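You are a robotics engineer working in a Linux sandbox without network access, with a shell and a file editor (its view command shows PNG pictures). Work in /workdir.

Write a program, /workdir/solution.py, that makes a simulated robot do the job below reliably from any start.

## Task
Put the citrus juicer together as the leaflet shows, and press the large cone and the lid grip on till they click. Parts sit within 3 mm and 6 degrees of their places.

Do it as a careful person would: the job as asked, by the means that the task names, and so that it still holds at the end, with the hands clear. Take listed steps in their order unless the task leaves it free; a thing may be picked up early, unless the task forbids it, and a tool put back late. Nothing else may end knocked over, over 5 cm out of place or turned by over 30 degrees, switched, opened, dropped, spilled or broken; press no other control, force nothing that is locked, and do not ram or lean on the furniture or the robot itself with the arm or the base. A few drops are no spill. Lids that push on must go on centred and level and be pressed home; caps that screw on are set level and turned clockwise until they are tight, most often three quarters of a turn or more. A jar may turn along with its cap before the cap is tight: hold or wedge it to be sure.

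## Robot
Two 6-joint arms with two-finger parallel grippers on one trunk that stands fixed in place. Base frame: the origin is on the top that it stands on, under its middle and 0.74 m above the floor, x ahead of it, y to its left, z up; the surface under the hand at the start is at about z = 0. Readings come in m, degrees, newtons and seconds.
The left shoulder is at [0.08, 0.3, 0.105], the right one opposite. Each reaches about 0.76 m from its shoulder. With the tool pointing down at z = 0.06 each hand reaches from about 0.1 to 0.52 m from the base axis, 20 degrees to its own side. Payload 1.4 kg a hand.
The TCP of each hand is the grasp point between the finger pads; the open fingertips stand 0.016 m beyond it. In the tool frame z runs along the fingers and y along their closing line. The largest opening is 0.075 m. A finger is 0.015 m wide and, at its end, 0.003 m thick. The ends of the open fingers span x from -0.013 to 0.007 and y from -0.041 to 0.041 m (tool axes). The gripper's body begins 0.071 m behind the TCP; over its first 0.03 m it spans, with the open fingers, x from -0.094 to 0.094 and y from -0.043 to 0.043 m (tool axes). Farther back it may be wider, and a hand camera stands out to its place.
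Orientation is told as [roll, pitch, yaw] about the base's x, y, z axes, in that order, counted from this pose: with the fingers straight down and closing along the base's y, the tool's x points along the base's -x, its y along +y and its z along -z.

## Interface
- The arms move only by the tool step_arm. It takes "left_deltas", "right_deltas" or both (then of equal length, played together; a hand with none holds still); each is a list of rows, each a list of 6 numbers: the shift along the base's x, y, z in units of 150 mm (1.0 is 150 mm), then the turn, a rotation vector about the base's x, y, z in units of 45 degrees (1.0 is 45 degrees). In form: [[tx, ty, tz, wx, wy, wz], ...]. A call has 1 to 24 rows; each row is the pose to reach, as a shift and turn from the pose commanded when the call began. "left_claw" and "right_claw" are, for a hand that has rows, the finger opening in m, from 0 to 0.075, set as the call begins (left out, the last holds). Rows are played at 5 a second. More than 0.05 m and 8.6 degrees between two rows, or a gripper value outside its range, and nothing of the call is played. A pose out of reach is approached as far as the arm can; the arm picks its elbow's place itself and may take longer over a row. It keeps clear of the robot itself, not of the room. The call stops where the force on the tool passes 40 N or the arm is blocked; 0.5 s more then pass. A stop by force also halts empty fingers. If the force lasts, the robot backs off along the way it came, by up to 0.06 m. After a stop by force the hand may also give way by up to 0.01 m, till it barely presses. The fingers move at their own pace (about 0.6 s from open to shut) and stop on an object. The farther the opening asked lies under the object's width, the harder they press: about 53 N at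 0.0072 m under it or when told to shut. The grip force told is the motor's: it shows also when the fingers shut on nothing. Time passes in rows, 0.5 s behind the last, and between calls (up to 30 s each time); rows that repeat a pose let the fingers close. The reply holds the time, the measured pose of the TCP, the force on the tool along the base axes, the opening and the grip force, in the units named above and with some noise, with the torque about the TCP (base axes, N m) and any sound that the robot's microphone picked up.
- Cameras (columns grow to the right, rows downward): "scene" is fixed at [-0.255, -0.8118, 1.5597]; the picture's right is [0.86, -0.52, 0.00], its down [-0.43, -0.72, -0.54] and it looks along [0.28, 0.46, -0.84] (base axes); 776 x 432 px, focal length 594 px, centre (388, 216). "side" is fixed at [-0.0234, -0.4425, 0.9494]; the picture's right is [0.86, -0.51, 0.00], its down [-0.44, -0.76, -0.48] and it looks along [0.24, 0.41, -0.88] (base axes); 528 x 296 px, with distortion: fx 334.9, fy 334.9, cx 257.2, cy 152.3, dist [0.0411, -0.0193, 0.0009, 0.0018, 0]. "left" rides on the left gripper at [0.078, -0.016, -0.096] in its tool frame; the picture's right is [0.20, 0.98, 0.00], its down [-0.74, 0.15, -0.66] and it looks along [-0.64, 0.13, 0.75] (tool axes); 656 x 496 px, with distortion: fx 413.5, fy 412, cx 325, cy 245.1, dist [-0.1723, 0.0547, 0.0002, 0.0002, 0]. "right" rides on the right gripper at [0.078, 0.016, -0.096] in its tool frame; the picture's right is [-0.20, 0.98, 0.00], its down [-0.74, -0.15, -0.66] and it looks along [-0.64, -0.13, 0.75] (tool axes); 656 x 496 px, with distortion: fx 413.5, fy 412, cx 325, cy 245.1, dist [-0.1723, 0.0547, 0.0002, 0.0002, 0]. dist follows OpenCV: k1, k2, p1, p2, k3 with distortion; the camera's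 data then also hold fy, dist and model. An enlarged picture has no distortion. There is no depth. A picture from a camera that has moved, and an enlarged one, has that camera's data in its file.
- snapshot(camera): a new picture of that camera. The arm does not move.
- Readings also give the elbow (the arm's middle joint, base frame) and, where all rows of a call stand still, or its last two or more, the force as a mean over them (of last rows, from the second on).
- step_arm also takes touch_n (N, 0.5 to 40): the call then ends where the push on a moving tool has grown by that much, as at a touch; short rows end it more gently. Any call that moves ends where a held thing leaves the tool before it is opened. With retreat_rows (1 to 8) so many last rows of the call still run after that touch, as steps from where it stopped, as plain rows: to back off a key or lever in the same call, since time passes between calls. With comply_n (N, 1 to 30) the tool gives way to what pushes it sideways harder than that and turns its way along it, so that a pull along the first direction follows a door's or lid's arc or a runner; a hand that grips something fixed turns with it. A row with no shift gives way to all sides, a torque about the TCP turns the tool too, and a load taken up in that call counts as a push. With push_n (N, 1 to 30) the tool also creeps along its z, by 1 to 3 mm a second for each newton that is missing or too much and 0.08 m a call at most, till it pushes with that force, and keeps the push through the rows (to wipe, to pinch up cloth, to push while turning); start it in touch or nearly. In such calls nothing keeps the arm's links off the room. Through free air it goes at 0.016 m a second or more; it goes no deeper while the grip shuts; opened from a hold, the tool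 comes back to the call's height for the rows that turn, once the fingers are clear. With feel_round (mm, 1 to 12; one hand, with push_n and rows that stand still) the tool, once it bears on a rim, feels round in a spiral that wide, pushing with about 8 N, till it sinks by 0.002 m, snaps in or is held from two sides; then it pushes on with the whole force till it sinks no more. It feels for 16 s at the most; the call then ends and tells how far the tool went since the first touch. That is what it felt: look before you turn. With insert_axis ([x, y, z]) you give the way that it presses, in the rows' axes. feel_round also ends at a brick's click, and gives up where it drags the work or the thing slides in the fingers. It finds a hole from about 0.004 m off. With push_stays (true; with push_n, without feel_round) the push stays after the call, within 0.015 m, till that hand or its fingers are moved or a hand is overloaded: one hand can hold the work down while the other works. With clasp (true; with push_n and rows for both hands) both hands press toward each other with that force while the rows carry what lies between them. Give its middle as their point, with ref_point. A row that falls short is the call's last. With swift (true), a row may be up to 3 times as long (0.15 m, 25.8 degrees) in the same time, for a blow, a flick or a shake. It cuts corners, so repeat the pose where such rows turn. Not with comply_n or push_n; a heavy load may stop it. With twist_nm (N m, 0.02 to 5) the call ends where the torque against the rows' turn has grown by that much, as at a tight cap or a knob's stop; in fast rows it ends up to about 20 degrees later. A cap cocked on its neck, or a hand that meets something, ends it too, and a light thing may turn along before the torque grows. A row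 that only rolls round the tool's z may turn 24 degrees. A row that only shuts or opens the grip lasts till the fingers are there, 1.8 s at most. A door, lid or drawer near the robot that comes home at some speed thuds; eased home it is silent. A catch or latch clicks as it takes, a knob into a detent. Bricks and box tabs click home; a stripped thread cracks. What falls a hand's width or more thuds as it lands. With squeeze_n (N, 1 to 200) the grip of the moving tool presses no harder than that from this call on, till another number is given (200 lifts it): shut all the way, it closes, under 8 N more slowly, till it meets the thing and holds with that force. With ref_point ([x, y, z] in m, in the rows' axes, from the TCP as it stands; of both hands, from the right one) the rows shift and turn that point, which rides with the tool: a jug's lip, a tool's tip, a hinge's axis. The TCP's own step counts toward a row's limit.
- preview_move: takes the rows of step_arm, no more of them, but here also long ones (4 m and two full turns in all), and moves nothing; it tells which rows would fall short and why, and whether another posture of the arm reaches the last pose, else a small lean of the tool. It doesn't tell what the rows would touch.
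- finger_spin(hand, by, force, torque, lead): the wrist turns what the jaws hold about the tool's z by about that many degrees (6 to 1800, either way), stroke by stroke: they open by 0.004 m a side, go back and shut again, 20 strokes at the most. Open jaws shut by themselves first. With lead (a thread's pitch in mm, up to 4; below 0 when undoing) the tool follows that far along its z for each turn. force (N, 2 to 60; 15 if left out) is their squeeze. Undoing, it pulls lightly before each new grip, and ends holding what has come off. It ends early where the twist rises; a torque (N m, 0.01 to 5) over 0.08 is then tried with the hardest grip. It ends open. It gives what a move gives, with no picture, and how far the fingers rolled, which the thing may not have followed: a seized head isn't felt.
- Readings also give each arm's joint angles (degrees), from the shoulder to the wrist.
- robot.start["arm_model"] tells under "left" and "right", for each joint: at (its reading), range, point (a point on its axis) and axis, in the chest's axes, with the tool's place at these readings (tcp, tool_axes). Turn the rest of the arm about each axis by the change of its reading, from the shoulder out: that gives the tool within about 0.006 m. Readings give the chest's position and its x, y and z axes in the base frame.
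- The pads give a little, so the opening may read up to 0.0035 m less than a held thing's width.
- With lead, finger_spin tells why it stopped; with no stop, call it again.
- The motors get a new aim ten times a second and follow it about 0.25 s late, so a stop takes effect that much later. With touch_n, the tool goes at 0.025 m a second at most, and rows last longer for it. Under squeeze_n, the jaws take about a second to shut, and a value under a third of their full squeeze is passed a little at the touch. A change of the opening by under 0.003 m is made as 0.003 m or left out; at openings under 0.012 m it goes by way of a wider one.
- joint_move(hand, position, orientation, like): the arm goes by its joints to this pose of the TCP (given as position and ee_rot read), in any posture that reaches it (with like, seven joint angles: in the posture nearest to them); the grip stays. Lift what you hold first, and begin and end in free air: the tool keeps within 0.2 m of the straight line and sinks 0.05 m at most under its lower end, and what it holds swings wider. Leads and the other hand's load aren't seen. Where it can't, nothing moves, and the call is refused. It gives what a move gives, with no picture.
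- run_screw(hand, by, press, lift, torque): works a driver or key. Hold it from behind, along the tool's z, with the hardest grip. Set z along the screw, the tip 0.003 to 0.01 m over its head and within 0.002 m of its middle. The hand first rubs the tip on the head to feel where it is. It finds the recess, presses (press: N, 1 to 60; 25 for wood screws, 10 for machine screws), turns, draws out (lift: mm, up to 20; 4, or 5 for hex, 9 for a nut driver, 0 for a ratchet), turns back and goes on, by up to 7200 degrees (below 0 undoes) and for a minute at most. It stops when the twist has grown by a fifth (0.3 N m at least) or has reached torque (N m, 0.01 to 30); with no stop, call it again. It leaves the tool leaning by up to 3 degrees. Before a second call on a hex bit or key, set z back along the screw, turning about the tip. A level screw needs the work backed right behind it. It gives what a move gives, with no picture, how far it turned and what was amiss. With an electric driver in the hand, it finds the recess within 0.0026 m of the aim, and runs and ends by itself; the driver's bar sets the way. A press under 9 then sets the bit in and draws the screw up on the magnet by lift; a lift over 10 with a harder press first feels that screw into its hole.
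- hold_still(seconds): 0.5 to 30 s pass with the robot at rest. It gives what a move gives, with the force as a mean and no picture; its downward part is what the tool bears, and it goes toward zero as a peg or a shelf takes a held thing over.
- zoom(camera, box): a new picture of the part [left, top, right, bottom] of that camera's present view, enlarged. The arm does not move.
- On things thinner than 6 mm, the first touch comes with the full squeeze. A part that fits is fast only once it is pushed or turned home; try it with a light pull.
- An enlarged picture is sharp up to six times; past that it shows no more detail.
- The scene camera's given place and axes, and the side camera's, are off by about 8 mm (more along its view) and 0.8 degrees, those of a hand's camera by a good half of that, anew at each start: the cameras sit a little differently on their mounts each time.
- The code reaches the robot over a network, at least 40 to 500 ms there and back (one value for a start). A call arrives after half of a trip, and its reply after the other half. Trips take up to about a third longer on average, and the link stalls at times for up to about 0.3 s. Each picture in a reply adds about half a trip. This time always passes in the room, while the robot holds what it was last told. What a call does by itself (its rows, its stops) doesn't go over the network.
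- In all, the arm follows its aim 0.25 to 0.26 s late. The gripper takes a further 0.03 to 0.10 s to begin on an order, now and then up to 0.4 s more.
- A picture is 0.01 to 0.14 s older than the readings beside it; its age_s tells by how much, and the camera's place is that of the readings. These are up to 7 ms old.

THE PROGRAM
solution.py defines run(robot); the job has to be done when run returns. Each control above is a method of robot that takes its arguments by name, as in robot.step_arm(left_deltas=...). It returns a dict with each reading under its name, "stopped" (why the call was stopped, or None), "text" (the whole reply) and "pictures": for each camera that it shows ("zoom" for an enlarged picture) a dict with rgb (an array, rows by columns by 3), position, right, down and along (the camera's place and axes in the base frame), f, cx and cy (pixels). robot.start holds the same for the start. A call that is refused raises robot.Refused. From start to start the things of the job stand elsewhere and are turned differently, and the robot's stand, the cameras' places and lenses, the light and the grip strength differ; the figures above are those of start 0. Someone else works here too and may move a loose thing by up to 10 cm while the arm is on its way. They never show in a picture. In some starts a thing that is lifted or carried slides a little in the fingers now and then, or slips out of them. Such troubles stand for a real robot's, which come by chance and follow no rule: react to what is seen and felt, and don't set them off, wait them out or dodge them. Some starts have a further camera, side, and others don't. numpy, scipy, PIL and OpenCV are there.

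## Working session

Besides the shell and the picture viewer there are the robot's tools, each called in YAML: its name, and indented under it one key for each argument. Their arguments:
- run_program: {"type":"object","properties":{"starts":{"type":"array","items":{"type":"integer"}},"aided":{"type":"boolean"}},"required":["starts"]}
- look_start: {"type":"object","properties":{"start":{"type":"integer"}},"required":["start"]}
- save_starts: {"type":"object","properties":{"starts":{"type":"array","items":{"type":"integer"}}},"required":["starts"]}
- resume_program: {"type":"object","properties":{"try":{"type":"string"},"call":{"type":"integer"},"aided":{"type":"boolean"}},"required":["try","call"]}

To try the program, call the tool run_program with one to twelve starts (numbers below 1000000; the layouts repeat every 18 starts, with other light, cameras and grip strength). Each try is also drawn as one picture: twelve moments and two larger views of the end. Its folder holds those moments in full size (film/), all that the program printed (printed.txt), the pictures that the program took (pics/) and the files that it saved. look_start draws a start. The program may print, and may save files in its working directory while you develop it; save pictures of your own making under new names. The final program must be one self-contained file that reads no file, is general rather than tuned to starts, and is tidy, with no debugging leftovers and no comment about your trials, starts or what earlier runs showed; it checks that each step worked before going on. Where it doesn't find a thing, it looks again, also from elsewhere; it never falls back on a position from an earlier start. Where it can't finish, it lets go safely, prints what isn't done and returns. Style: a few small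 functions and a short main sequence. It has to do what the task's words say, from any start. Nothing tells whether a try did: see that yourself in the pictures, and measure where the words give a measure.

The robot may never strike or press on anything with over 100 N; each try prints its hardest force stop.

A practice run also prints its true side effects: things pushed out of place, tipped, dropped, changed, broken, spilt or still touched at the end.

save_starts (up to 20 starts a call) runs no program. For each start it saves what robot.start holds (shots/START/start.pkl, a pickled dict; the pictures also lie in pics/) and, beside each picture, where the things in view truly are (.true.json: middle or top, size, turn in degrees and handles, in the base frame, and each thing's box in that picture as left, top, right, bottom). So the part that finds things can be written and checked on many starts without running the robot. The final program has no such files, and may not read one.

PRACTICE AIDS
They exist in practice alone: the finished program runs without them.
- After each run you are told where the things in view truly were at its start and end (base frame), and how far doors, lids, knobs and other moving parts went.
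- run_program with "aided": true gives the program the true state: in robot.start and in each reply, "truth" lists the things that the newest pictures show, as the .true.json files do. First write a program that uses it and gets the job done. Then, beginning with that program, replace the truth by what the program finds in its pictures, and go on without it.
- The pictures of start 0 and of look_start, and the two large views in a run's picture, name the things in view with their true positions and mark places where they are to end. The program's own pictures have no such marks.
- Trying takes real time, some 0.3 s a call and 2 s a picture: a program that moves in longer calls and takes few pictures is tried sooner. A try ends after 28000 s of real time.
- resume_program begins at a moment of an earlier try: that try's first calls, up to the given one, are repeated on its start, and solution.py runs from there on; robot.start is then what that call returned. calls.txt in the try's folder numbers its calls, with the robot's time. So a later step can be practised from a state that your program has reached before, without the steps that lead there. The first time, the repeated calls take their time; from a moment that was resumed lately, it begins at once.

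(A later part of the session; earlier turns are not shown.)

View /workdir/v/scenes0.png

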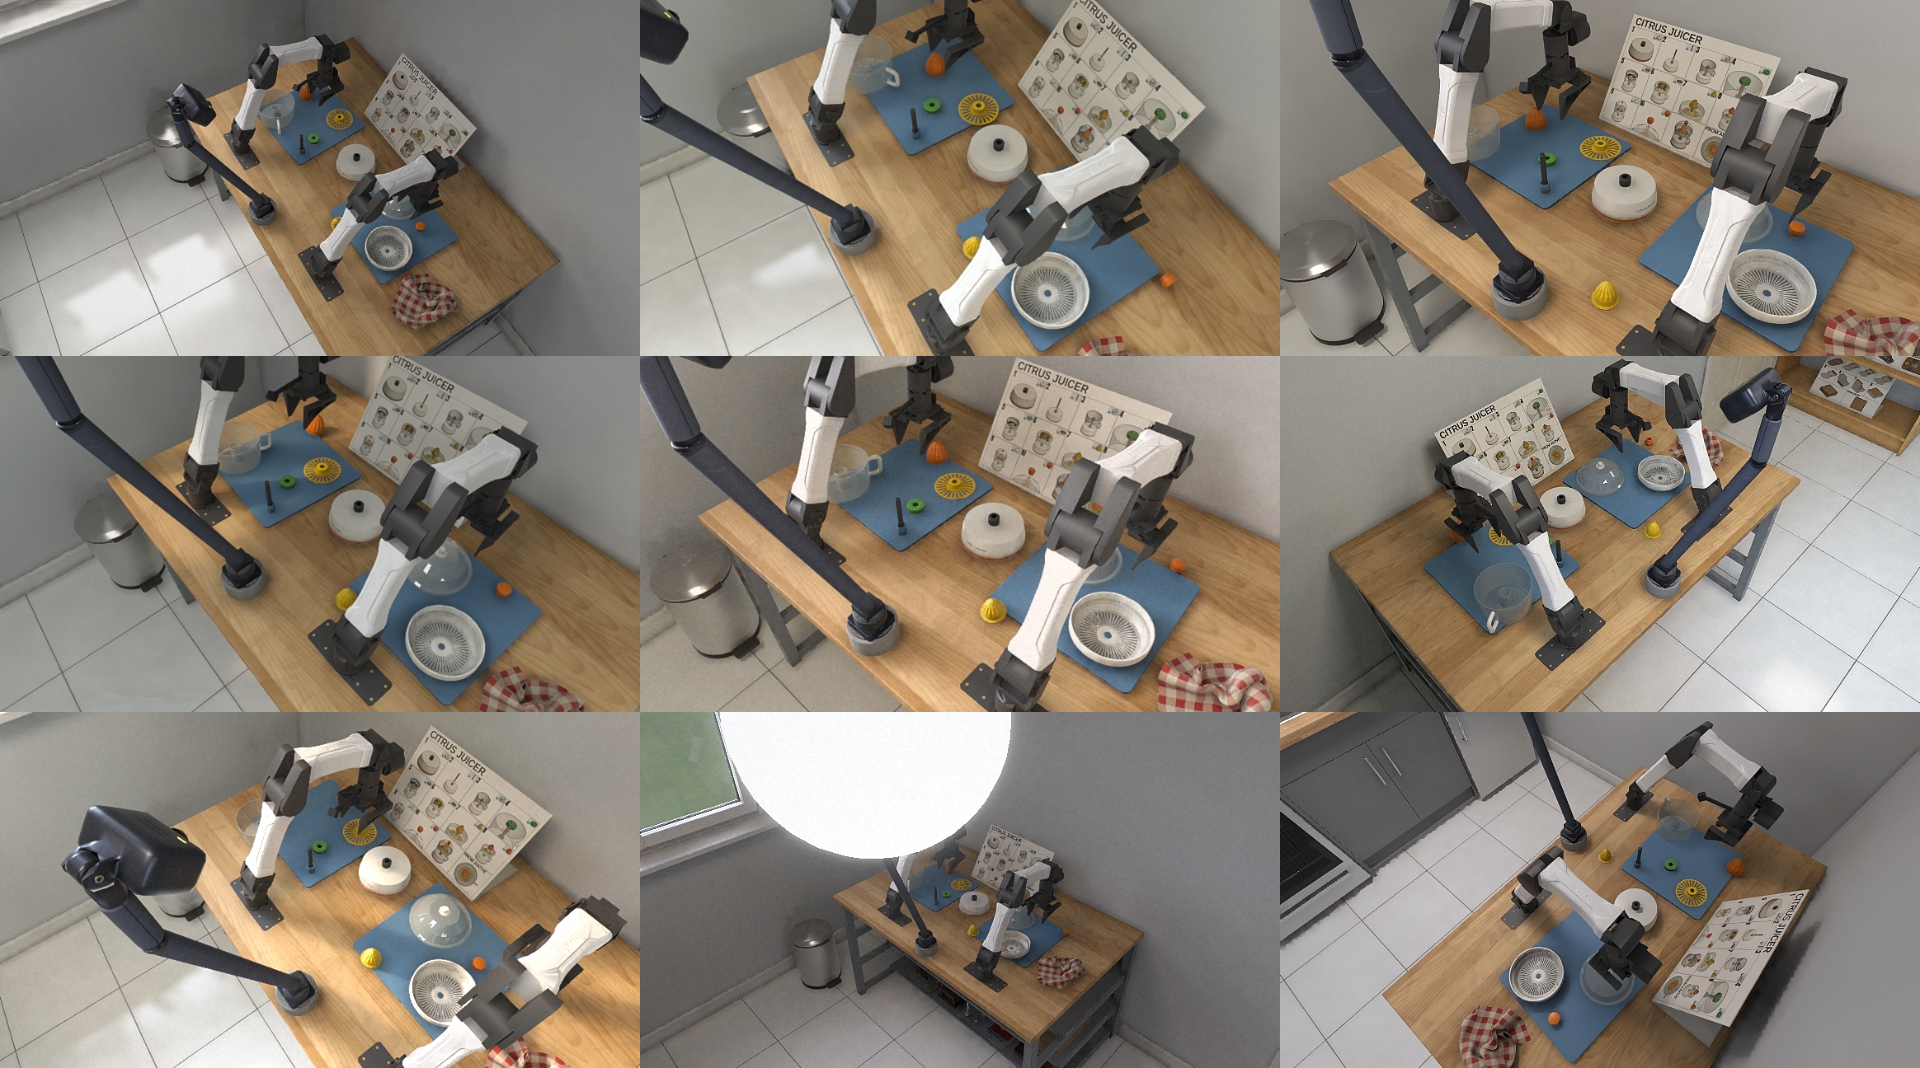

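View /workdir/v/scenes1.png

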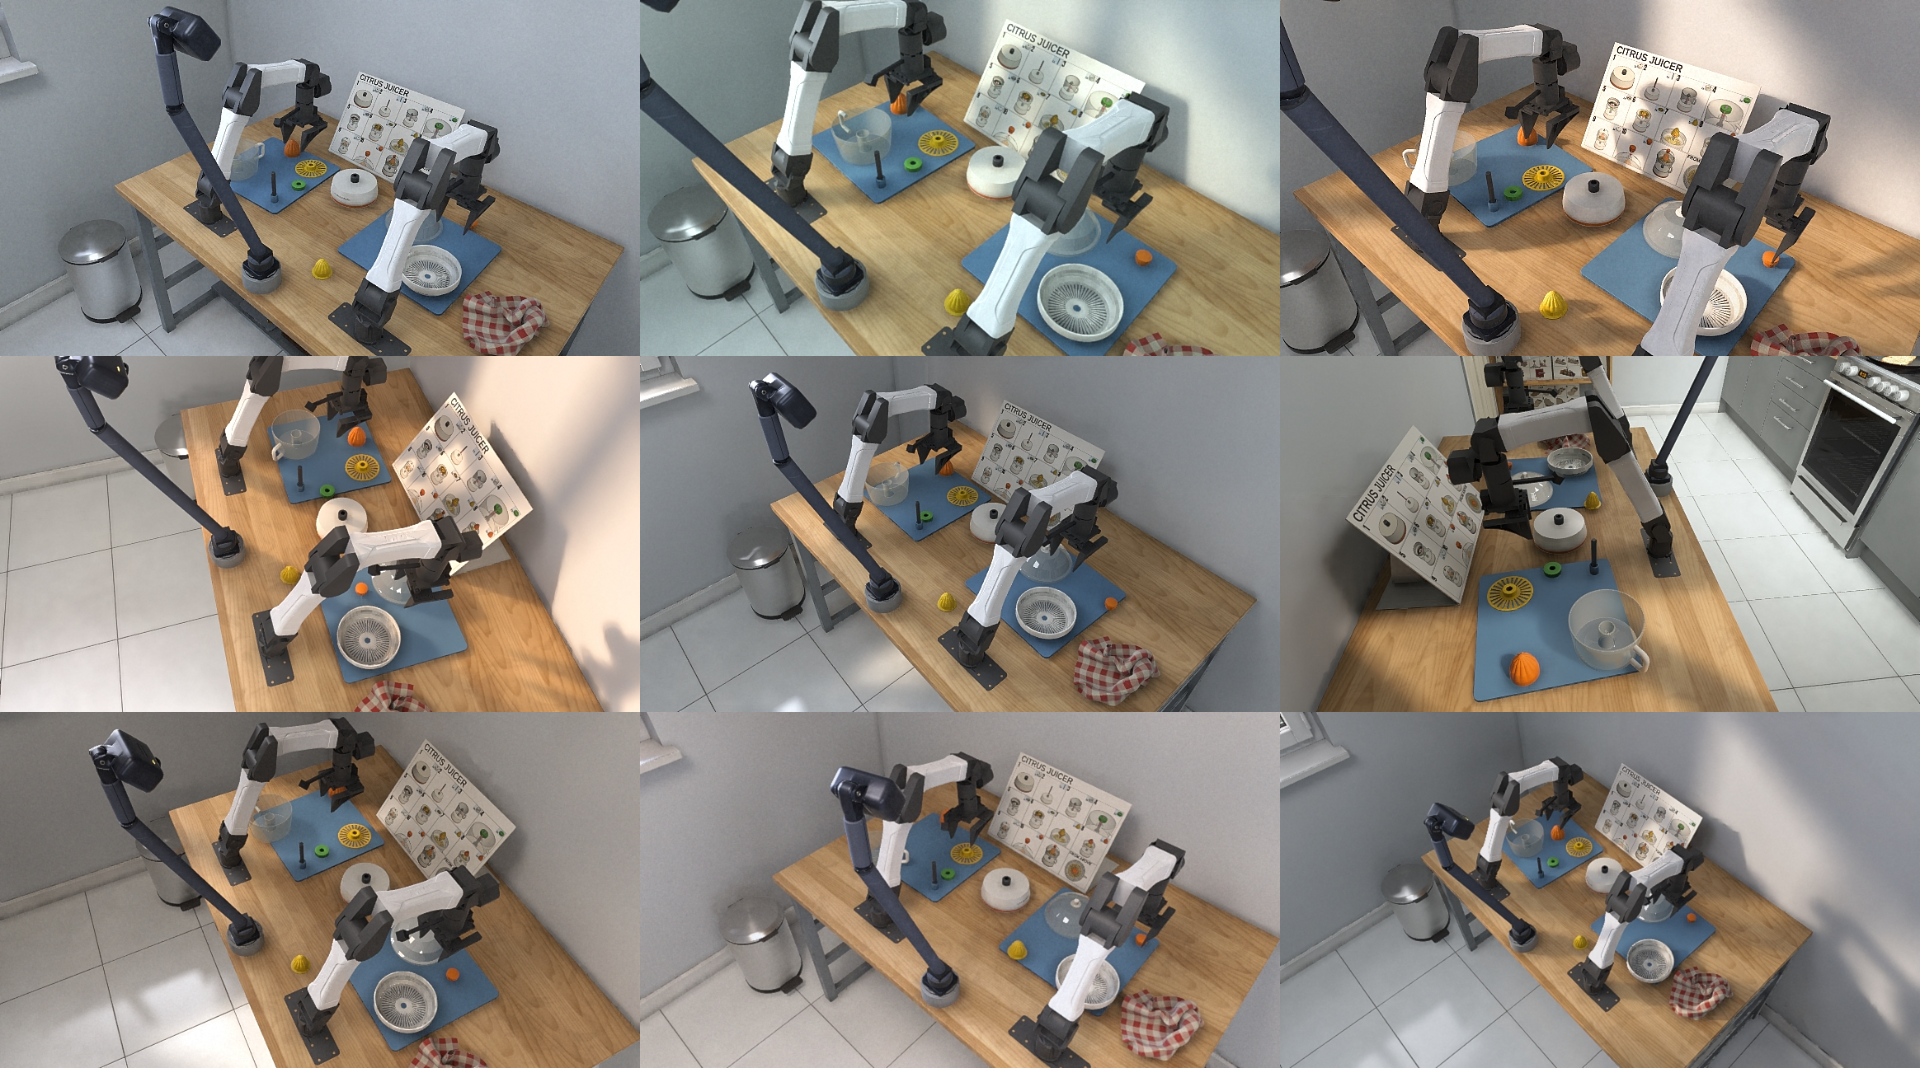

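```bash
cd /workdir; python3 -c "
import json,pickle,glob
names=['juicer motor base','drive shaft','juice jug','green collar','white strainer','pulp disc','small cone','large cone','juicer lid','lid grip']
A={}
for s in range(18):
    T={}
    for f in glob.glob(f'shots/{s}/pics/*.true.json'):
        for t in json.load(open(f))['things']:
            T[t['name']]=t
    A[s]=T
for n in names:
    print(n, set(tuple(A[s][n]['size']) for s in A if n in A[s]))
    print('  '+' | '.join('%d:%.3f %.3f %.3f y%d t%d'%(s,*A[s][n]['centre'],A[s][n]['yaw'],A[s][n]['tilt']) for s in A if n in A[s]))
print({s:[n for n in A[s] if n not in names+['blue drying board','red napkin','juicer leaflet']] for s in A})
"
```

```text
juicer motor base {(0.15, 0.15, 0.075)}
  0:0.399 -0.002 0.038 y-80 t0 | 1:0.395 0.005 0.038 y-96 t0 | 2:0.341 0.015 0.038 y-10 t0 | 3:0.332 -0.038 0.038 y-100 t0 | 4:0.364 -0.011 0.038 y-85 t0 | 5:0.409 0.009 0.038 y179 t0 | 6:0.411 0.145 0.038 y-90 t0 | 7:0.372 0.056 0.038 y-86 t0 | 8:0.360 -0.098 0.038 y-89 t0 | 9:0.444 0.066 0.038 y-84 t0 | 10:0.459 0.004 0.038 y93 t0 | 11:0.392 0.100 0.038 y179 t0 | 12:0.337 -0.003 0.038 y-7 t0 | 13:0.430 0.009 0.038 y-177 t0 | 14:0.326 0.215 0.038 y4 t0 | 15:0.384 0.007 0.038 y-21 t0 | 16:0.385 0.097 0.038 y-1 t0 | 17:0.404 0.005 0.038 y-107 t0
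drive shaft {(0.012, 0.014, 0.108)}
  0:0.255 0.159 0.062 y-85 t0 | 1:0.254 0.170 0.062 y-89 t0 | 2:0.247 0.176 0.062 y-91 t0 | 3:0.180 0.141 0.062 y-94 t0 | 4:0.233 0.163 0.062 y-93 t0 | 5:0.255 0.160 0.062 y-90 t0 | 6:0.245 0.286 0.062 y-91 t0 | 7:0.255 0.210 0.062 y-90 t0 | 8:0.255 0.060 0.062 y-90 t0 | 9:0.240 0.216 0.062 y-86 t0 | 10:0.235 0.182 0.062 y-92 t0 | 11:0.223 0.268 0.062 y-96 t0 | 12:0.255 0.160 0.062 y-90 t0 | 13:0.251 0.165 0.062 y-90 t0 | 14:0.244 0.369 0.062 y-85 t0 | 15:0.253 0.173 0.062 y-87 t0 | 16:0.257 0.276 0.062 y-89 t0 | 17:0.230 0.185 0.062 y-95 t0
juice jug {(0.191, 0.153, 0.085)}
  0:0.249 0.348 0.051 y-111 t0 | 1:0.247 0.408 0.051 y-62 t0 | 2:0.239 0.431 0.051 y-145 t0 | 3:0.240 0.361 0.051 y-16 t0 | 4:0.269 0.397 0.051 y-24 t0 | 5:0.249 0.368 0.051 y121 t0 | 6:0.222 0.498 0.051 y36 t0 | 7:0.273 0.431 0.051 y-133 t0 | 8:0.245 0.301 0.051 y146 t0 | 9:0.286 0.427 0.051 y-6 t0 | 10:0.288 0.339 0.051 y88 t0 | 11:0.232 0.481 0.051 y132 t0 | 12:0.272 0.327 0.051 y-145 t0 | 13:0.289 0.381 0.051 y33 t0 | 14:0.228 0.595 0.051 y127 t0 | 15:0.224 0.389 0.051 y97 t0 | 16:0.210 0.475 0.051 y-51 t6 | 17:0.290 0.370 0.051 y85 t0
green collar {(0.045, 0.045, 0.013)}
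  0:0.325 0.186 0.015 y65 t0 | 1:0.336 0.231 0.015 y12 t0 | 2:0.331 0.250 0.015 y-131 t0 | 3:0.275 0.190 0.015 y-138 t0 | 4:0.316 0.200 0.015 y11 t0 | 5:0.345 0.137 0.015 y111 t0 | 6:0.315 0.337 0.015 y-104 t0 | 7:0.343 0.225 0.015 y83 t0 | 8:0.348 0.135 0.015 y131 t0 | 9:0.344 0.215 0.015 y68 t0 | 10:0.336 0.180 0.015 y-47 t0 | 11:0.288 0.272 0.015 y-17 t0 | 12:0.330 0.125 0.015 y-168 t0 | 13:0.296 0.187 0.015 y-82 t0 | 14:0.349 0.356 0.015 y-132 t0 | 15:0.332 0.198 0.015 y7 t0 | 16:0.324 0.284 0.015 y-167 t0 | 17:0.308 0.204 0.015 y123 t0
white strainer {(0.159, 0.159, 0.04)}
  0:0.297 -0.355 0.028 y-90 t0 | 1:0.293 -0.342 0.028 y-90 t0 | 2:0.297 -0.355 0.028 y-90 t0 | 3:0.228 -0.410 0.028 y-91 t0 | 4:0.297 -0.355 0.028 y-90 t0 | 5:0.287 -0.338 0.028 y-89 t0 | 6:0.282 -0.211 0.028 y-89 t0 | 7:0.264 -0.276 0.028 y176 t0 | 8:0.265 -0.452 0.028 y-95 t0 | 9:0.297 -0.305 0.028 y-90 t0 | 10:0.297 -0.355 0.028 y-90 t0 | 11:0.297 -0.255 0.028 y-90 t0 | 12:0.297 -0.355 0.028 y-90 t0 | 13:0.284 -0.345 0.028 y-92 t0 | 14:0.278 -0.158 0.028 y-90 t0 | 15:0.294 -0.362 0.028 y-89 t0 | 16:0.263 -0.270 0.028 y180 t0 | 17:0.253 -0.377 0.028 y-89 t0
pulp disc {(0.108, 0.108, 0.017)}
  0:0.468 0.221 0.017 y10 t0 | 1:0.439 0.161 0.017 y177 t0 | 2:0.462 0.183 0.017 y7 t0 | 3:0.384 0.167 0.017 y83 t0 | 4:0.445 0.182 0.017 y-93 t0 | 5:0.465 0.190 0.017 y-90 t0 | 6:0.456 0.313 0.017 y-91 t0 | 7:0.465 0.240 0.017 y-90 t0 | 8:0.465 0.090 0.017 y-90 t0 | 9:0.447 0.259 0.017 y-86 t0 | 10:0.446 0.205 0.017 y-92 t0 | 11:0.386 0.268 0.017 y86 t0 | 12:0.465 0.190 0.017 y-90 t0 | 13:0.461 0.193 0.017 y-90 t0 | 14:0.451 0.418 0.017 y-85 t0 | 15:0.461 0.216 0.017 y-87 t0 | 16:0.444 0.313 0.017 y-136 t0 | 17:0.442 0.198 0.017 y-95 t0
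small cone {(0.055, 0.055, 0.046)}
  0:0.202 -0.181 0.030 y148 t16 | 1:0.216 -0.173 0.031 y-147 t0 | 2:0.101 -0.123 0.023 y151 t0 | 3:0.150 -0.197 0.031 y-19 t0 | 4:0.192 -0.147 0.028 y-143 t11 | 5:0.148 -0.134 0.023 y88 t0 | 6:0.209 -0.035 0.031 y-146 t0 | 7:0.226 -0.075 0.031 y-170 t0 | 8:0.139 0.020 0.023 y-163 t0 | 9:0.126 -0.093 0.023 y-147 t0 | 10:0.141 -0.184 0.023 y90 t0 | 11:0.115 -0.040 0.023 y86 t0 | 12:0.151 -0.118 0.023 y-153 t0 | 13:0.121 -0.130 0.023 y-23 t0 | 14:0.221 0.076 0.031 y-116 t0 | 15:0.106 -0.137 0.023 y-118 t0 | 16:0.232 -0.070 0.031 y46 t0 | 17:0.140 -0.147 0.023 y-23 t0
large cone {(0.059, 0.059, 0.058)}
  0:0.418 0.401 0.037 y-66 t0 | 1:0.415 0.349 0.037 y-130 t0 | 2:0.434 0.392 0.037 y112 t0 | 3:0.495 0.325 0.034 y78 t12 | 4:0.504 0.304 0.037 y8 t0 | 5:0.558 0.294 0.034 y105 t11 | 6:0.507 0.451 0.037 y133 t0 | 7:0.515 0.375 0.037 y-94 t0 | 8:0.532 0.273 0.037 y41 t0 | 9:0.473 0.377 0.037 y81 t0 | 10:0.473 0.400 0.037 y65 t0 | 11:0.482 0.432 0.037 y-56 t0 | 12:0.484 0.307 0.037 y11 t0 | 13:0.510 0.344 0.037 y155 t0 | 14:0.408 0.629 0.037 y-73 t0 | 15:0.499 0.420 0.037 y111 t0 | 16:0.527 0.480 0.037 y-119 t0 | 17:0.422 0.309 0.037 y-101 t0
juicer lid {(0.167, 0.167, 0.074)}
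  0:0.445 -0.210 0.045 y-90 t0 | 1:0.440 -0.196 0.045 y-90 t0 | 2:0.445 -0.210 0.045 y-90 t0 | 3:0.379 -0.268 0.045 y-91 t0 | 4:0.445 -0.210 0.045 y-90 t0 | 5:0.432 -0.190 0.045 y-89 t0 | 6:0.428 -0.064 0.045 y-89 t0 | 7:0.445 -0.160 0.045 y-90 t0 | 8:0.425 -0.320 0.045 y-95 t0 | 9:0.445 -0.160 0.045 y-90 t0 | 10:0.445 -0.210 0.045 y-90 t0 | 11:0.445 -0.110 0.045 y-90 t0 | 12:0.445 -0.210 0.045 y-90 t0 | 13:0.437 -0.205 0.045 y-92 t0 | 14:0.425 -0.013 0.045 y-90 t0 | 15:0.439 -0.214 0.045 y-89 t0 | 16:0.445 -0.110 0.045 y-90 t0 | 17:0.445 -0.210 0.045 y-90 t0
lid grip {(0.033, 0.033, 0.022)}
  0:0.445 -0.342 0.019 y-15 t0 | 1:0.528 -0.453 0.016 y1 t90 | 2:0.486 -0.334 0.019 y-73 t0 | 3:0.437 -0.414 0.019 y98 t0 | 4:0.554 -0.381 0.015 y113 t21 | 5:0.448 -0.466 0.011 y165 t180 | 6:0.412 -0.213 0.019 y48 t0 | 7:0.511 -0.392 0.019 y169 t0 | 8:0.387 -0.508 0.019 y-62 t0 | 9:0.562 -0.282 0.015 y-105 t69 | 10:0.490 -0.384 0.019 y-66 t0 | 11:0.489 -0.304 0.019 y89 t0 | 12:0.325 -0.219 0.019 y-13 t0 | 13:0.449 -0.437 0.019 y-76 t0 | 14:0.499 -0.174 0.019 y-96 t0 | 15:0.452 -0.348 0.019 y39 t0 | 16:0.494 -0.304 0.019 y116 t0 | 17:0.499 -0.354 0.019 y148 t0
{0: [], 1: [], 2: [], 3: [], 4: [], 5: [], 6: [], 7: [], 8: [], 9: [], 10: [], 11: [], 12: [], 13: [], 14: [], 15: [], 16: [], 17: []}
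```

```bash
cd /workdir; cat > solution.py <<'E'
import numpy as np
def run(robot):
    T={t['name']:t for t in robot.start['truth']} if isinstance(robot.start['truth'],list) else robot.start['truth']
    print(robot.start['truth'])
    rows=lambda d,n:[[ (d[0]*(i+1)/n)/.15,(d[1]*(i+1)/n)/.15,(d[2]*(i+1)/n)/.15,0,0,0] for i in range(n)]
    r=robot.step_arm(left_deltas=rows([-.1,.25,.1],10),right_deltas=rows([-.25,-.3,.05],10))
    print(r['text']); print(r.keys(), r['pictures'].keys())
    p=robot.start['pictures']['scene']
    def proj(p,X):
        d=np.array(X)-p['position']; z=d@p['along']
        return p['cx']+p['f']*(d@p['right'])/z,p['cy']+p['f']*(d@p['down'])/z
    u,v=proj(p,T['juicer leaflet']['centre'])
    r=robot.zoom(camera='scene',box=[int(u-120),int(v-100),int(u+110),int(v+100)])
    print(r['text']); print({k:(v if k!='rgb' else v.shape) for k,v in r['pictures']['zoom'].items()})
    for dv in (-45,40):
        for du in (-65,30):
            r=robot.zoom(camera='scene',box=[int(u+du-64),int(v+dv-55),int(u+du+64),int(v+dv+55)])
            print({k:(v if k!='rgb' else v.shape) for k,v in r['pictures']['zoom'].items()})
    for n in ['juicer motor base','drive shaft','juice jug','green collar','white strainer','pulp disc','small cone','large cone','juicer lid','lid grip']:
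        for cam in ('scene','side'):
            p=robot.start['pictures'][cam]
            u,v=proj(p,T[n]['centre'])
            h=max(20,max(T[n]['size'])*p['f']/1.1*.7)
            try:
                r=robot.zoom(camera=cam,box=[int(u-h),int(v-h),int(u+h),int(v+h)])
                print(n,cam,h,r['pictures']['zoom']['rgb'].shape,r['pictures']['zoom']['f'],r.get('t'))
            except robot.Refused as e: print(e)
E
```

```text
(no output)
```

run_program:
  starts: [11]
  aided: true

```text
start 11: the program ran to its end; ended at 4 s after 26 calls; force stops 0; side effects: none; picture: runs/002_start11/film.png
truly, at the start (base frame, m): juicer motor base middle [0.392, 0.1, 0.038], turned 179.0 degrees; drive shaft middle [0.223, 0.268, 0.062], turned -96.0 degrees; juice jug middle [0.232, 0.481, 0.051], turned 132.0 degrees; green collar middle [0.288, 0.272, 0.015], turned -17.0 degrees; white strainer middle [0.297, -0.255, 0.028], turned -90.0 degrees; pulp disc middle [0.386, 0.268, 0.017], turned 86.0 degrees; small cone middle [0.115, -0.04, 0.023], turned 86.0 degrees; juicer lid middle [0.445, -0.11, 0.045], turned -90.0 degrees; large cone middle [0.482, 0.432, 0.037], turned -56.0 degrees; lid grip middle [0.489, -0.304, 0.019], turned 89.0 degrees; blue drying board middle [0.355, 0.375, 0.017], turned -96.0 degrees; blue drying board middle [0.375, -0.18, 0.004], turned -90.0 degrees; red napkin middle [0.308, -0.472, 0.021], its own corners [[0.313, -0.452, 0.001], [0.404, -0.496, 0.002], [0.371, -0.39, 0.001], [0.207, -0.434, 0.001]], 33% lying open; juicer leaflet middle [0.668, 0.095, 0.133], turned -88.0 degrees
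truly, at the end (base frame, m): juicer motor base middle [0.392, 0.1, 0.038], turned 179.0 degrees; drive shaft middle [0.223, 0.268, 0.062], turned -96.0 degrees; juice jug middle [0.232, 0.481, 0.051], turned 132.0 degrees; green collar middle [0.288, 0.272, 0.015], turned -17.0 degrees; white strainer middle [0.297, -0.255, 0.028], turned -90.0 degrees; pulp disc middle [0.386, 0.268, 0.017], turned 86.0 degrees; small cone middle [0.115, -0.04, 0.023], turned 86.0 degrees; juicer lid middle [0.445, -0.11, 0.045], turned -90.0 degrees; large cone middle [0.482, 0.432, 0.037], turned -56.0 degrees; lid grip middle [0.489, -0.304, 0.019], turned 89.0 degrees; red napkin middle [0.308, -0.472, 0.021], its own corners [[0.313, -0.452, 0.001], [0.404, -0.496, 0.002], [0.371, -0.39, 0.001], [0.207, -0.434, 0.001]], 33% lying open; blue drying board middle [0.355, 0.375, 0.017], turned -96.0 degrees; blue drying board middle [0.375, -0.18, 0.004], turned -90.0 degrees
ys([])
2.16 times; it has an f, cx and cy of its own
{'position': array([-0.2964, -0.5079,  0.7697]), 'right': array([ 0.6537, -0.7568,  0.    ]), 'down': array([-0.4588, -0.3963, -0.7953]), 'along': array([ 0.6019,  0.5198, -0.6062]), 'f': 1281.9, 'cx': 226.0, 'cy': 393.1, 'age_s': 0.032, 'rgb': (432, 776, 3)}
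{'position': array([-0.2964, -0.5079,  0.7697]), 'right': array([ 0.6537, -0.7568,  0.    ]), 'down': array([-0.4588, -0.3963, -0.7953]), 'along': array([ 0.6019,  0.5198, -0.6062]), 'f': 2330.7, 'cx': 329.1, 'cy': 714.8, 'age_s': 0.035, 'rgb': (432, 776, 3)}
{'position': array([-0.2964, -0.5079,  0.7697]), 'right': array([ 0.6537, -0.7568,  0.    ]), 'down': array([-0.4588, -0.3963, -0.7953]), 'along': array([ 0.6019,  0.5198, -0.6062]), 'f': 2330.7, 'cx': -44.0, 'cy': 714.8, 'age_s': 0.025, 'rgb': (432, 776, 3)}
{'position': array([-0.2964, -0.5079,  0.7697]), 'right': array([ 0.6537, -0.7568,  0.    ]), 'down': array([-0.4588, -0.3963, -0.7953]), 'along': array([ 0.6019,  0.5198, -0.6062]), 'f': 2330.7, 'cx': 329.1, 'cy': 380.9, 'age_s': 0.029, 'rgb': (432, 776, 3)}
{'position': array([-0.2964, -0.5079,  0.7697]), 'right': array([ 0.6537, -0.7568,  0.    ]), 'down': array([-0.4588, -0.3963, -0.7953]), 'along': array([ 0.6019,  0.5198, -0.6062]), 'f': 2330.7, 'cx': -44.0, 'cy': 380.9, 'age_s': 0.042, 'rgb': (432, 776, 3)}
juicer motor base scene 56.65227272727272 (432, 776, 3) 2268.8 None
juicer motor base side 30.068181818181817 (296, 528, 3) 1556.5 None
drive shaft scene 40.789636363636355 (432, 776, 3) 3165.1 None
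drive shaft side 21.64909090909091 (296, 528, 3) 2173.7 None
juice jug scene 72.13722727272726 (432, 776, 3) 1780.4 None
juice jug side 38.28681818181818 (296, 528, 3) 1234.7 None
green collar scene 20 (432, 776, 3) 6409.3 None
green collar side 20 (296, 528, 3) 2334.7 None
white strainer scene 60.05140909090908 (432, 776, 3) 2136.4 None
white strainer side 31.872272727272726 (296, 528, 3) 1462.2 None
pulp disc scene 40.789636363636355 (432, 776, 3) 3126.5 None
pulp disc side 21.64909090909091 (296, 528, 3) 2173.7 None
small cone scene 20.772499999999997 (432, 776, 3) 6253.0 None
small cone side 20 (296, 528, 3) 2334.7 None
large cone scene 22.28322727272727 (432, 776, 3) 5697.2 None
large cone side 20 (296, 528, 3) 2344.4 None
juicer lid scene 63.072863636363635 (432, 776, 3) 2034.7 None
juicer lid side 33.475909090909084 (296, 528, 3) 1397.3 None
lid grip scene 20 (432, 776, 3) 6409.3 None
lid grip side 20 (296, 528, 3) 2339.5 None
```

```bash
cd /workdir; ls runs runs/*11 runs/002_start11/pics | head -120; cat runs/002_start11/printed.txt | cut -c1-400 | head -40; head -5 runs/002_start11/calls.txt
```

```text
runs:
002_start11

runs/002_start11:
calls.txt
film
film.png
pics
printed.txt
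solution.py

runs/002_start11/pics:
000_left.json
000_left.png
000_right.json
000_right.png
000_scene.json
000_scene.png
000_side.json
000_side.png
002_zoom.json
002_zoom.png
003_zoom.json
003_zoom.png
004_zoom.json
004_zoom.png
005_zoom.json
005_zoom.png
006_zoom.json
006_zoom.png
007_zoom.json
007_zoom.png
008_zoom.json
008_zoom.png
009_zoom.json
009_zoom.png
010_zoom.json
010_zoom.png
011_zoom.json
011_zoom.png
012_zoom.json
012_zoom.png
013_zoom.json
013_zoom.png
014_zoom.json
014_zoom.png
015_zoom.json
015_zoom.png
016_zoom.json
016_zoom.png
017_zoom.json
017_zoom.png
018_zoom.json
018_zoom.png
019_zoom.json
019_zoom.png
020_zoom.json
020_zoom.png
021_zoom.json
021_zoom.png
022_zoom.json
022_zoom.png
023_zoom.json
023_zoom.png
024_zoom.json
024_zoom.png
025_zoom.json
025_zoom.png
026_zoom.json
026_zoom.png
[{'name': 'juicer motor base', 'centre': [0.392, 0.1, 0.038], 'size': [0.15, 0.15, 0.075], 'yaw': 179.0, 'tilt': 0, 'foot_top_z': [0.0, 0.075]}, {'name': 'drive shaft', 'centre': [0.223, 0.268, 0.062], 'size': [0.012, 0.014, 0.108], 'yaw': -96.0, 'tilt': 0, 'foot_top_z': [0.008, 0.116]}, {'name': 'juice jug', 'centre': [0.232, 0.481, 0.051], 'size': [0.191, 0.153, 0.085], 'yaw': 132.0, 'tilt': 0, 
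t: 1.8
left_position: [0.3481, 0.4187, 0.1524]
left_ee_rot: [-1.0, 2.0, 1.0]
left_wrist_force: [-0.2, -0.5, -1.8]
left_torque: [0.02, -0.04, 0.04]
left_grip_width: 0.075
left_grasp_force: 0.0
left_joint angles: [-19.9, 20.6, 0.0, 74.2, 87.3, 89.7, -18.9]
left_elbow: [0.1659, 0.3391, 0.352]
left hand out of reach, approached as far as the arm can: row 6 (row 6: joint 4 at its end (1 is at the shoulder); short by 0.031 m and 0.0 degrees)
right_position: [0.2526, -0.4773, 0.1487]
right_ee_rot: [0.5, 1.3, -2.2]
right_wrist_force: [2.4, -2.8, 0.3]
right_torque: [0.01, -0.07, -0.07]
right_grip_width: 0.075
right_grasp_force: 0.1
right_joint angles: [-36.9, 6.7, 0.0, 92.3, 82.3, 90.3, -34.7]
right_elbow: [0.101, -0.3309, 0.367]
left joints allow a turn about the tool's z of: [100.0, -140.0]
right joints allow a turn about the tool's z of: [160.0, -80.0]
chest position: [0.0, -0.0, 0.1049]
chest axes: [[1.0, 0.0, 0.0], [0.0, 1.0, 0.0], [0.0, 0.0, 1.0]]
dict_keys(['stopped', 'text', 't', 'left_position', 'left_ee_rot', 'left_wrist_force', 'left_torque', 'left_grip_width', 'left_grasp_force', 'left_joint angles', 'left_elbow', 'left hand out of reach, approached as far as the arm can', 'right_position', 'right_ee_rot', 'right_wrist_force', 'right_torque', 'right_grip_width', 'right_grasp_force', 'right_joint angles', 'right_elbow', "left joints al
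2.16 times; it has an f, cx and cy of its own
{'position': array([-0.2964, -0.5079,  0.7697]), 'right': array([ 0.6537, -0.7568,  0.    ]), 'down': array([-0.4588, -0.3963, -0.7953]), 'along': array([ 0.6019,  0.5198, -0.6062]), 'f': 1281.9, 'cx': 226.0, 'cy': 393.1, 'age_s': 0.032, 'rgb': (432, 776, 3)}
{'position': array([-0.2964, -0.5079,  0.7697]), 'right': array([ 0.6537, -0.7568,  0.    ]), 'down': array([-0.4588, -0.3963, -0.7953]), 'along': array([ 0.6019,  0.5198, -0.6062]), 'f': 2330.7, 'cx': 329.1, 'cy': 714.8, 'age_s': 0.035, 'rgb': (432, 776, 3)}
{'position': array([-0.2964, -0.5079,  0.7697]), 'right': array([ 0.6537, -0.7568,  0.    ]), 'down': array([-0.4588, -0.3963, -0.7953]), 'along': array([ 0.6019,  0.5198, -0.6062]), 'f': 2330.7, 'cx': -44.0, 'cy': 714.8, 'age_s': 0.025, 'rgb': (432, 776, 3)}
{'position': array([-0.2964, -0.5079,  0.7697]), 'right': array([ 0.6537, -0.7568,  0.    ]), 'down': array([-0.4588, -0.3963, -0.7953]), 'along': array([ 0.6019,  0.5198, -0.6062]), 'f': 2330.7, 'cx': 329.1, 'cy': 380.9, 'age_s': 0.029, 'rgb': (432, 776, 3)}
{'position': array([-0.2964, -0.5079,  0.7697]), 'right': array([ 0.6537, -0.7568,  0.    ]), 'down': array([-0.4588, -0.3963, -0.7953]), 'along': array([ 0.6019,  0.5198, -0.6062]), 'f': 2330.7, 'cx': -44.0, 'cy': 380.9, 'age_s': 0.042, 'rgb': (432, 776, 3)}
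juicer motor base scene 56.65227272727272 (432, 776, 3) 2268.8 None
juicer motor base side 30.068181818181817 (296, 528, 3) 1556.5 None
drive shaft scene 40.789636363636355 (432, 776, 3) 3165.1 None
drive shaft side 21.64909090909091 (296, 528, 3) 2173.7 None
juice jug scene 72.13722727272726 (432, 776, 3) 1780.4 None
juice jug side 38.28681818181818 (296, 528, 3) 1234.7 None
green collar scene 20 (432, 776, 3) 6409.3 None
green collar side 20 (296, 528, 3) 2334.7 None
white strainer scene 60.05140909090908 (432, 776, 3) 2136.4 None
white strainer side 31.872272727272726 (296, 528, 3) 1462.2 None
1 1.8 s step_arm
2 1.8 s zoom
3 1.9 s zoom
4 2.0 s zoom
5 2.0 s zoom
```

```bash
cd /workdir; cat > mont.py <<'E'
import sys,cv2,numpy as np,glob,os
# mont.py out cols width files...
out,cols,w=sys.argv[1],int(sys.argv[2]),int(sys.argv[3]); fs=sys.argv[4:]
ims=[cv2.imread(f) for f in fs]
h=max(int(i.shape[0]*w/i.shape[1]) for i in ims)
T=[]
for i,f in zip(ims,fs):
    j=cv2.resize(i,(w,int(i.shape[0]*w/i.shape[1])),interpolation=cv2.INTER_AREA if w<i.shape[1] else cv2.INTER_CUBIC)
    t=np.zeros((h,w,3),np.uint8); t[:j.shape[0]]=j
    cv2.putText(t,os.path.basename(f)[:-4],(3,14),0,.5,(255,0,255),1); T.append(t)
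while len(T)%cols: T.append(np.zeros_like(T[0]))
cv2.imwrite(out,np.vstack([np.hstack(T[i:i+cols]) for i in range(0,len(T),cols)]))
E
P=runs/002_start11/pics; python3 mont.py v/a.png 2 776 $P/00[3-6]_zoom.png;  python3 mont.py v/b.png 3 640 $P/0{07,09,11,13,15,17,19,21,23,25,12,10}_zoom.png
```

```text
(no output)
```

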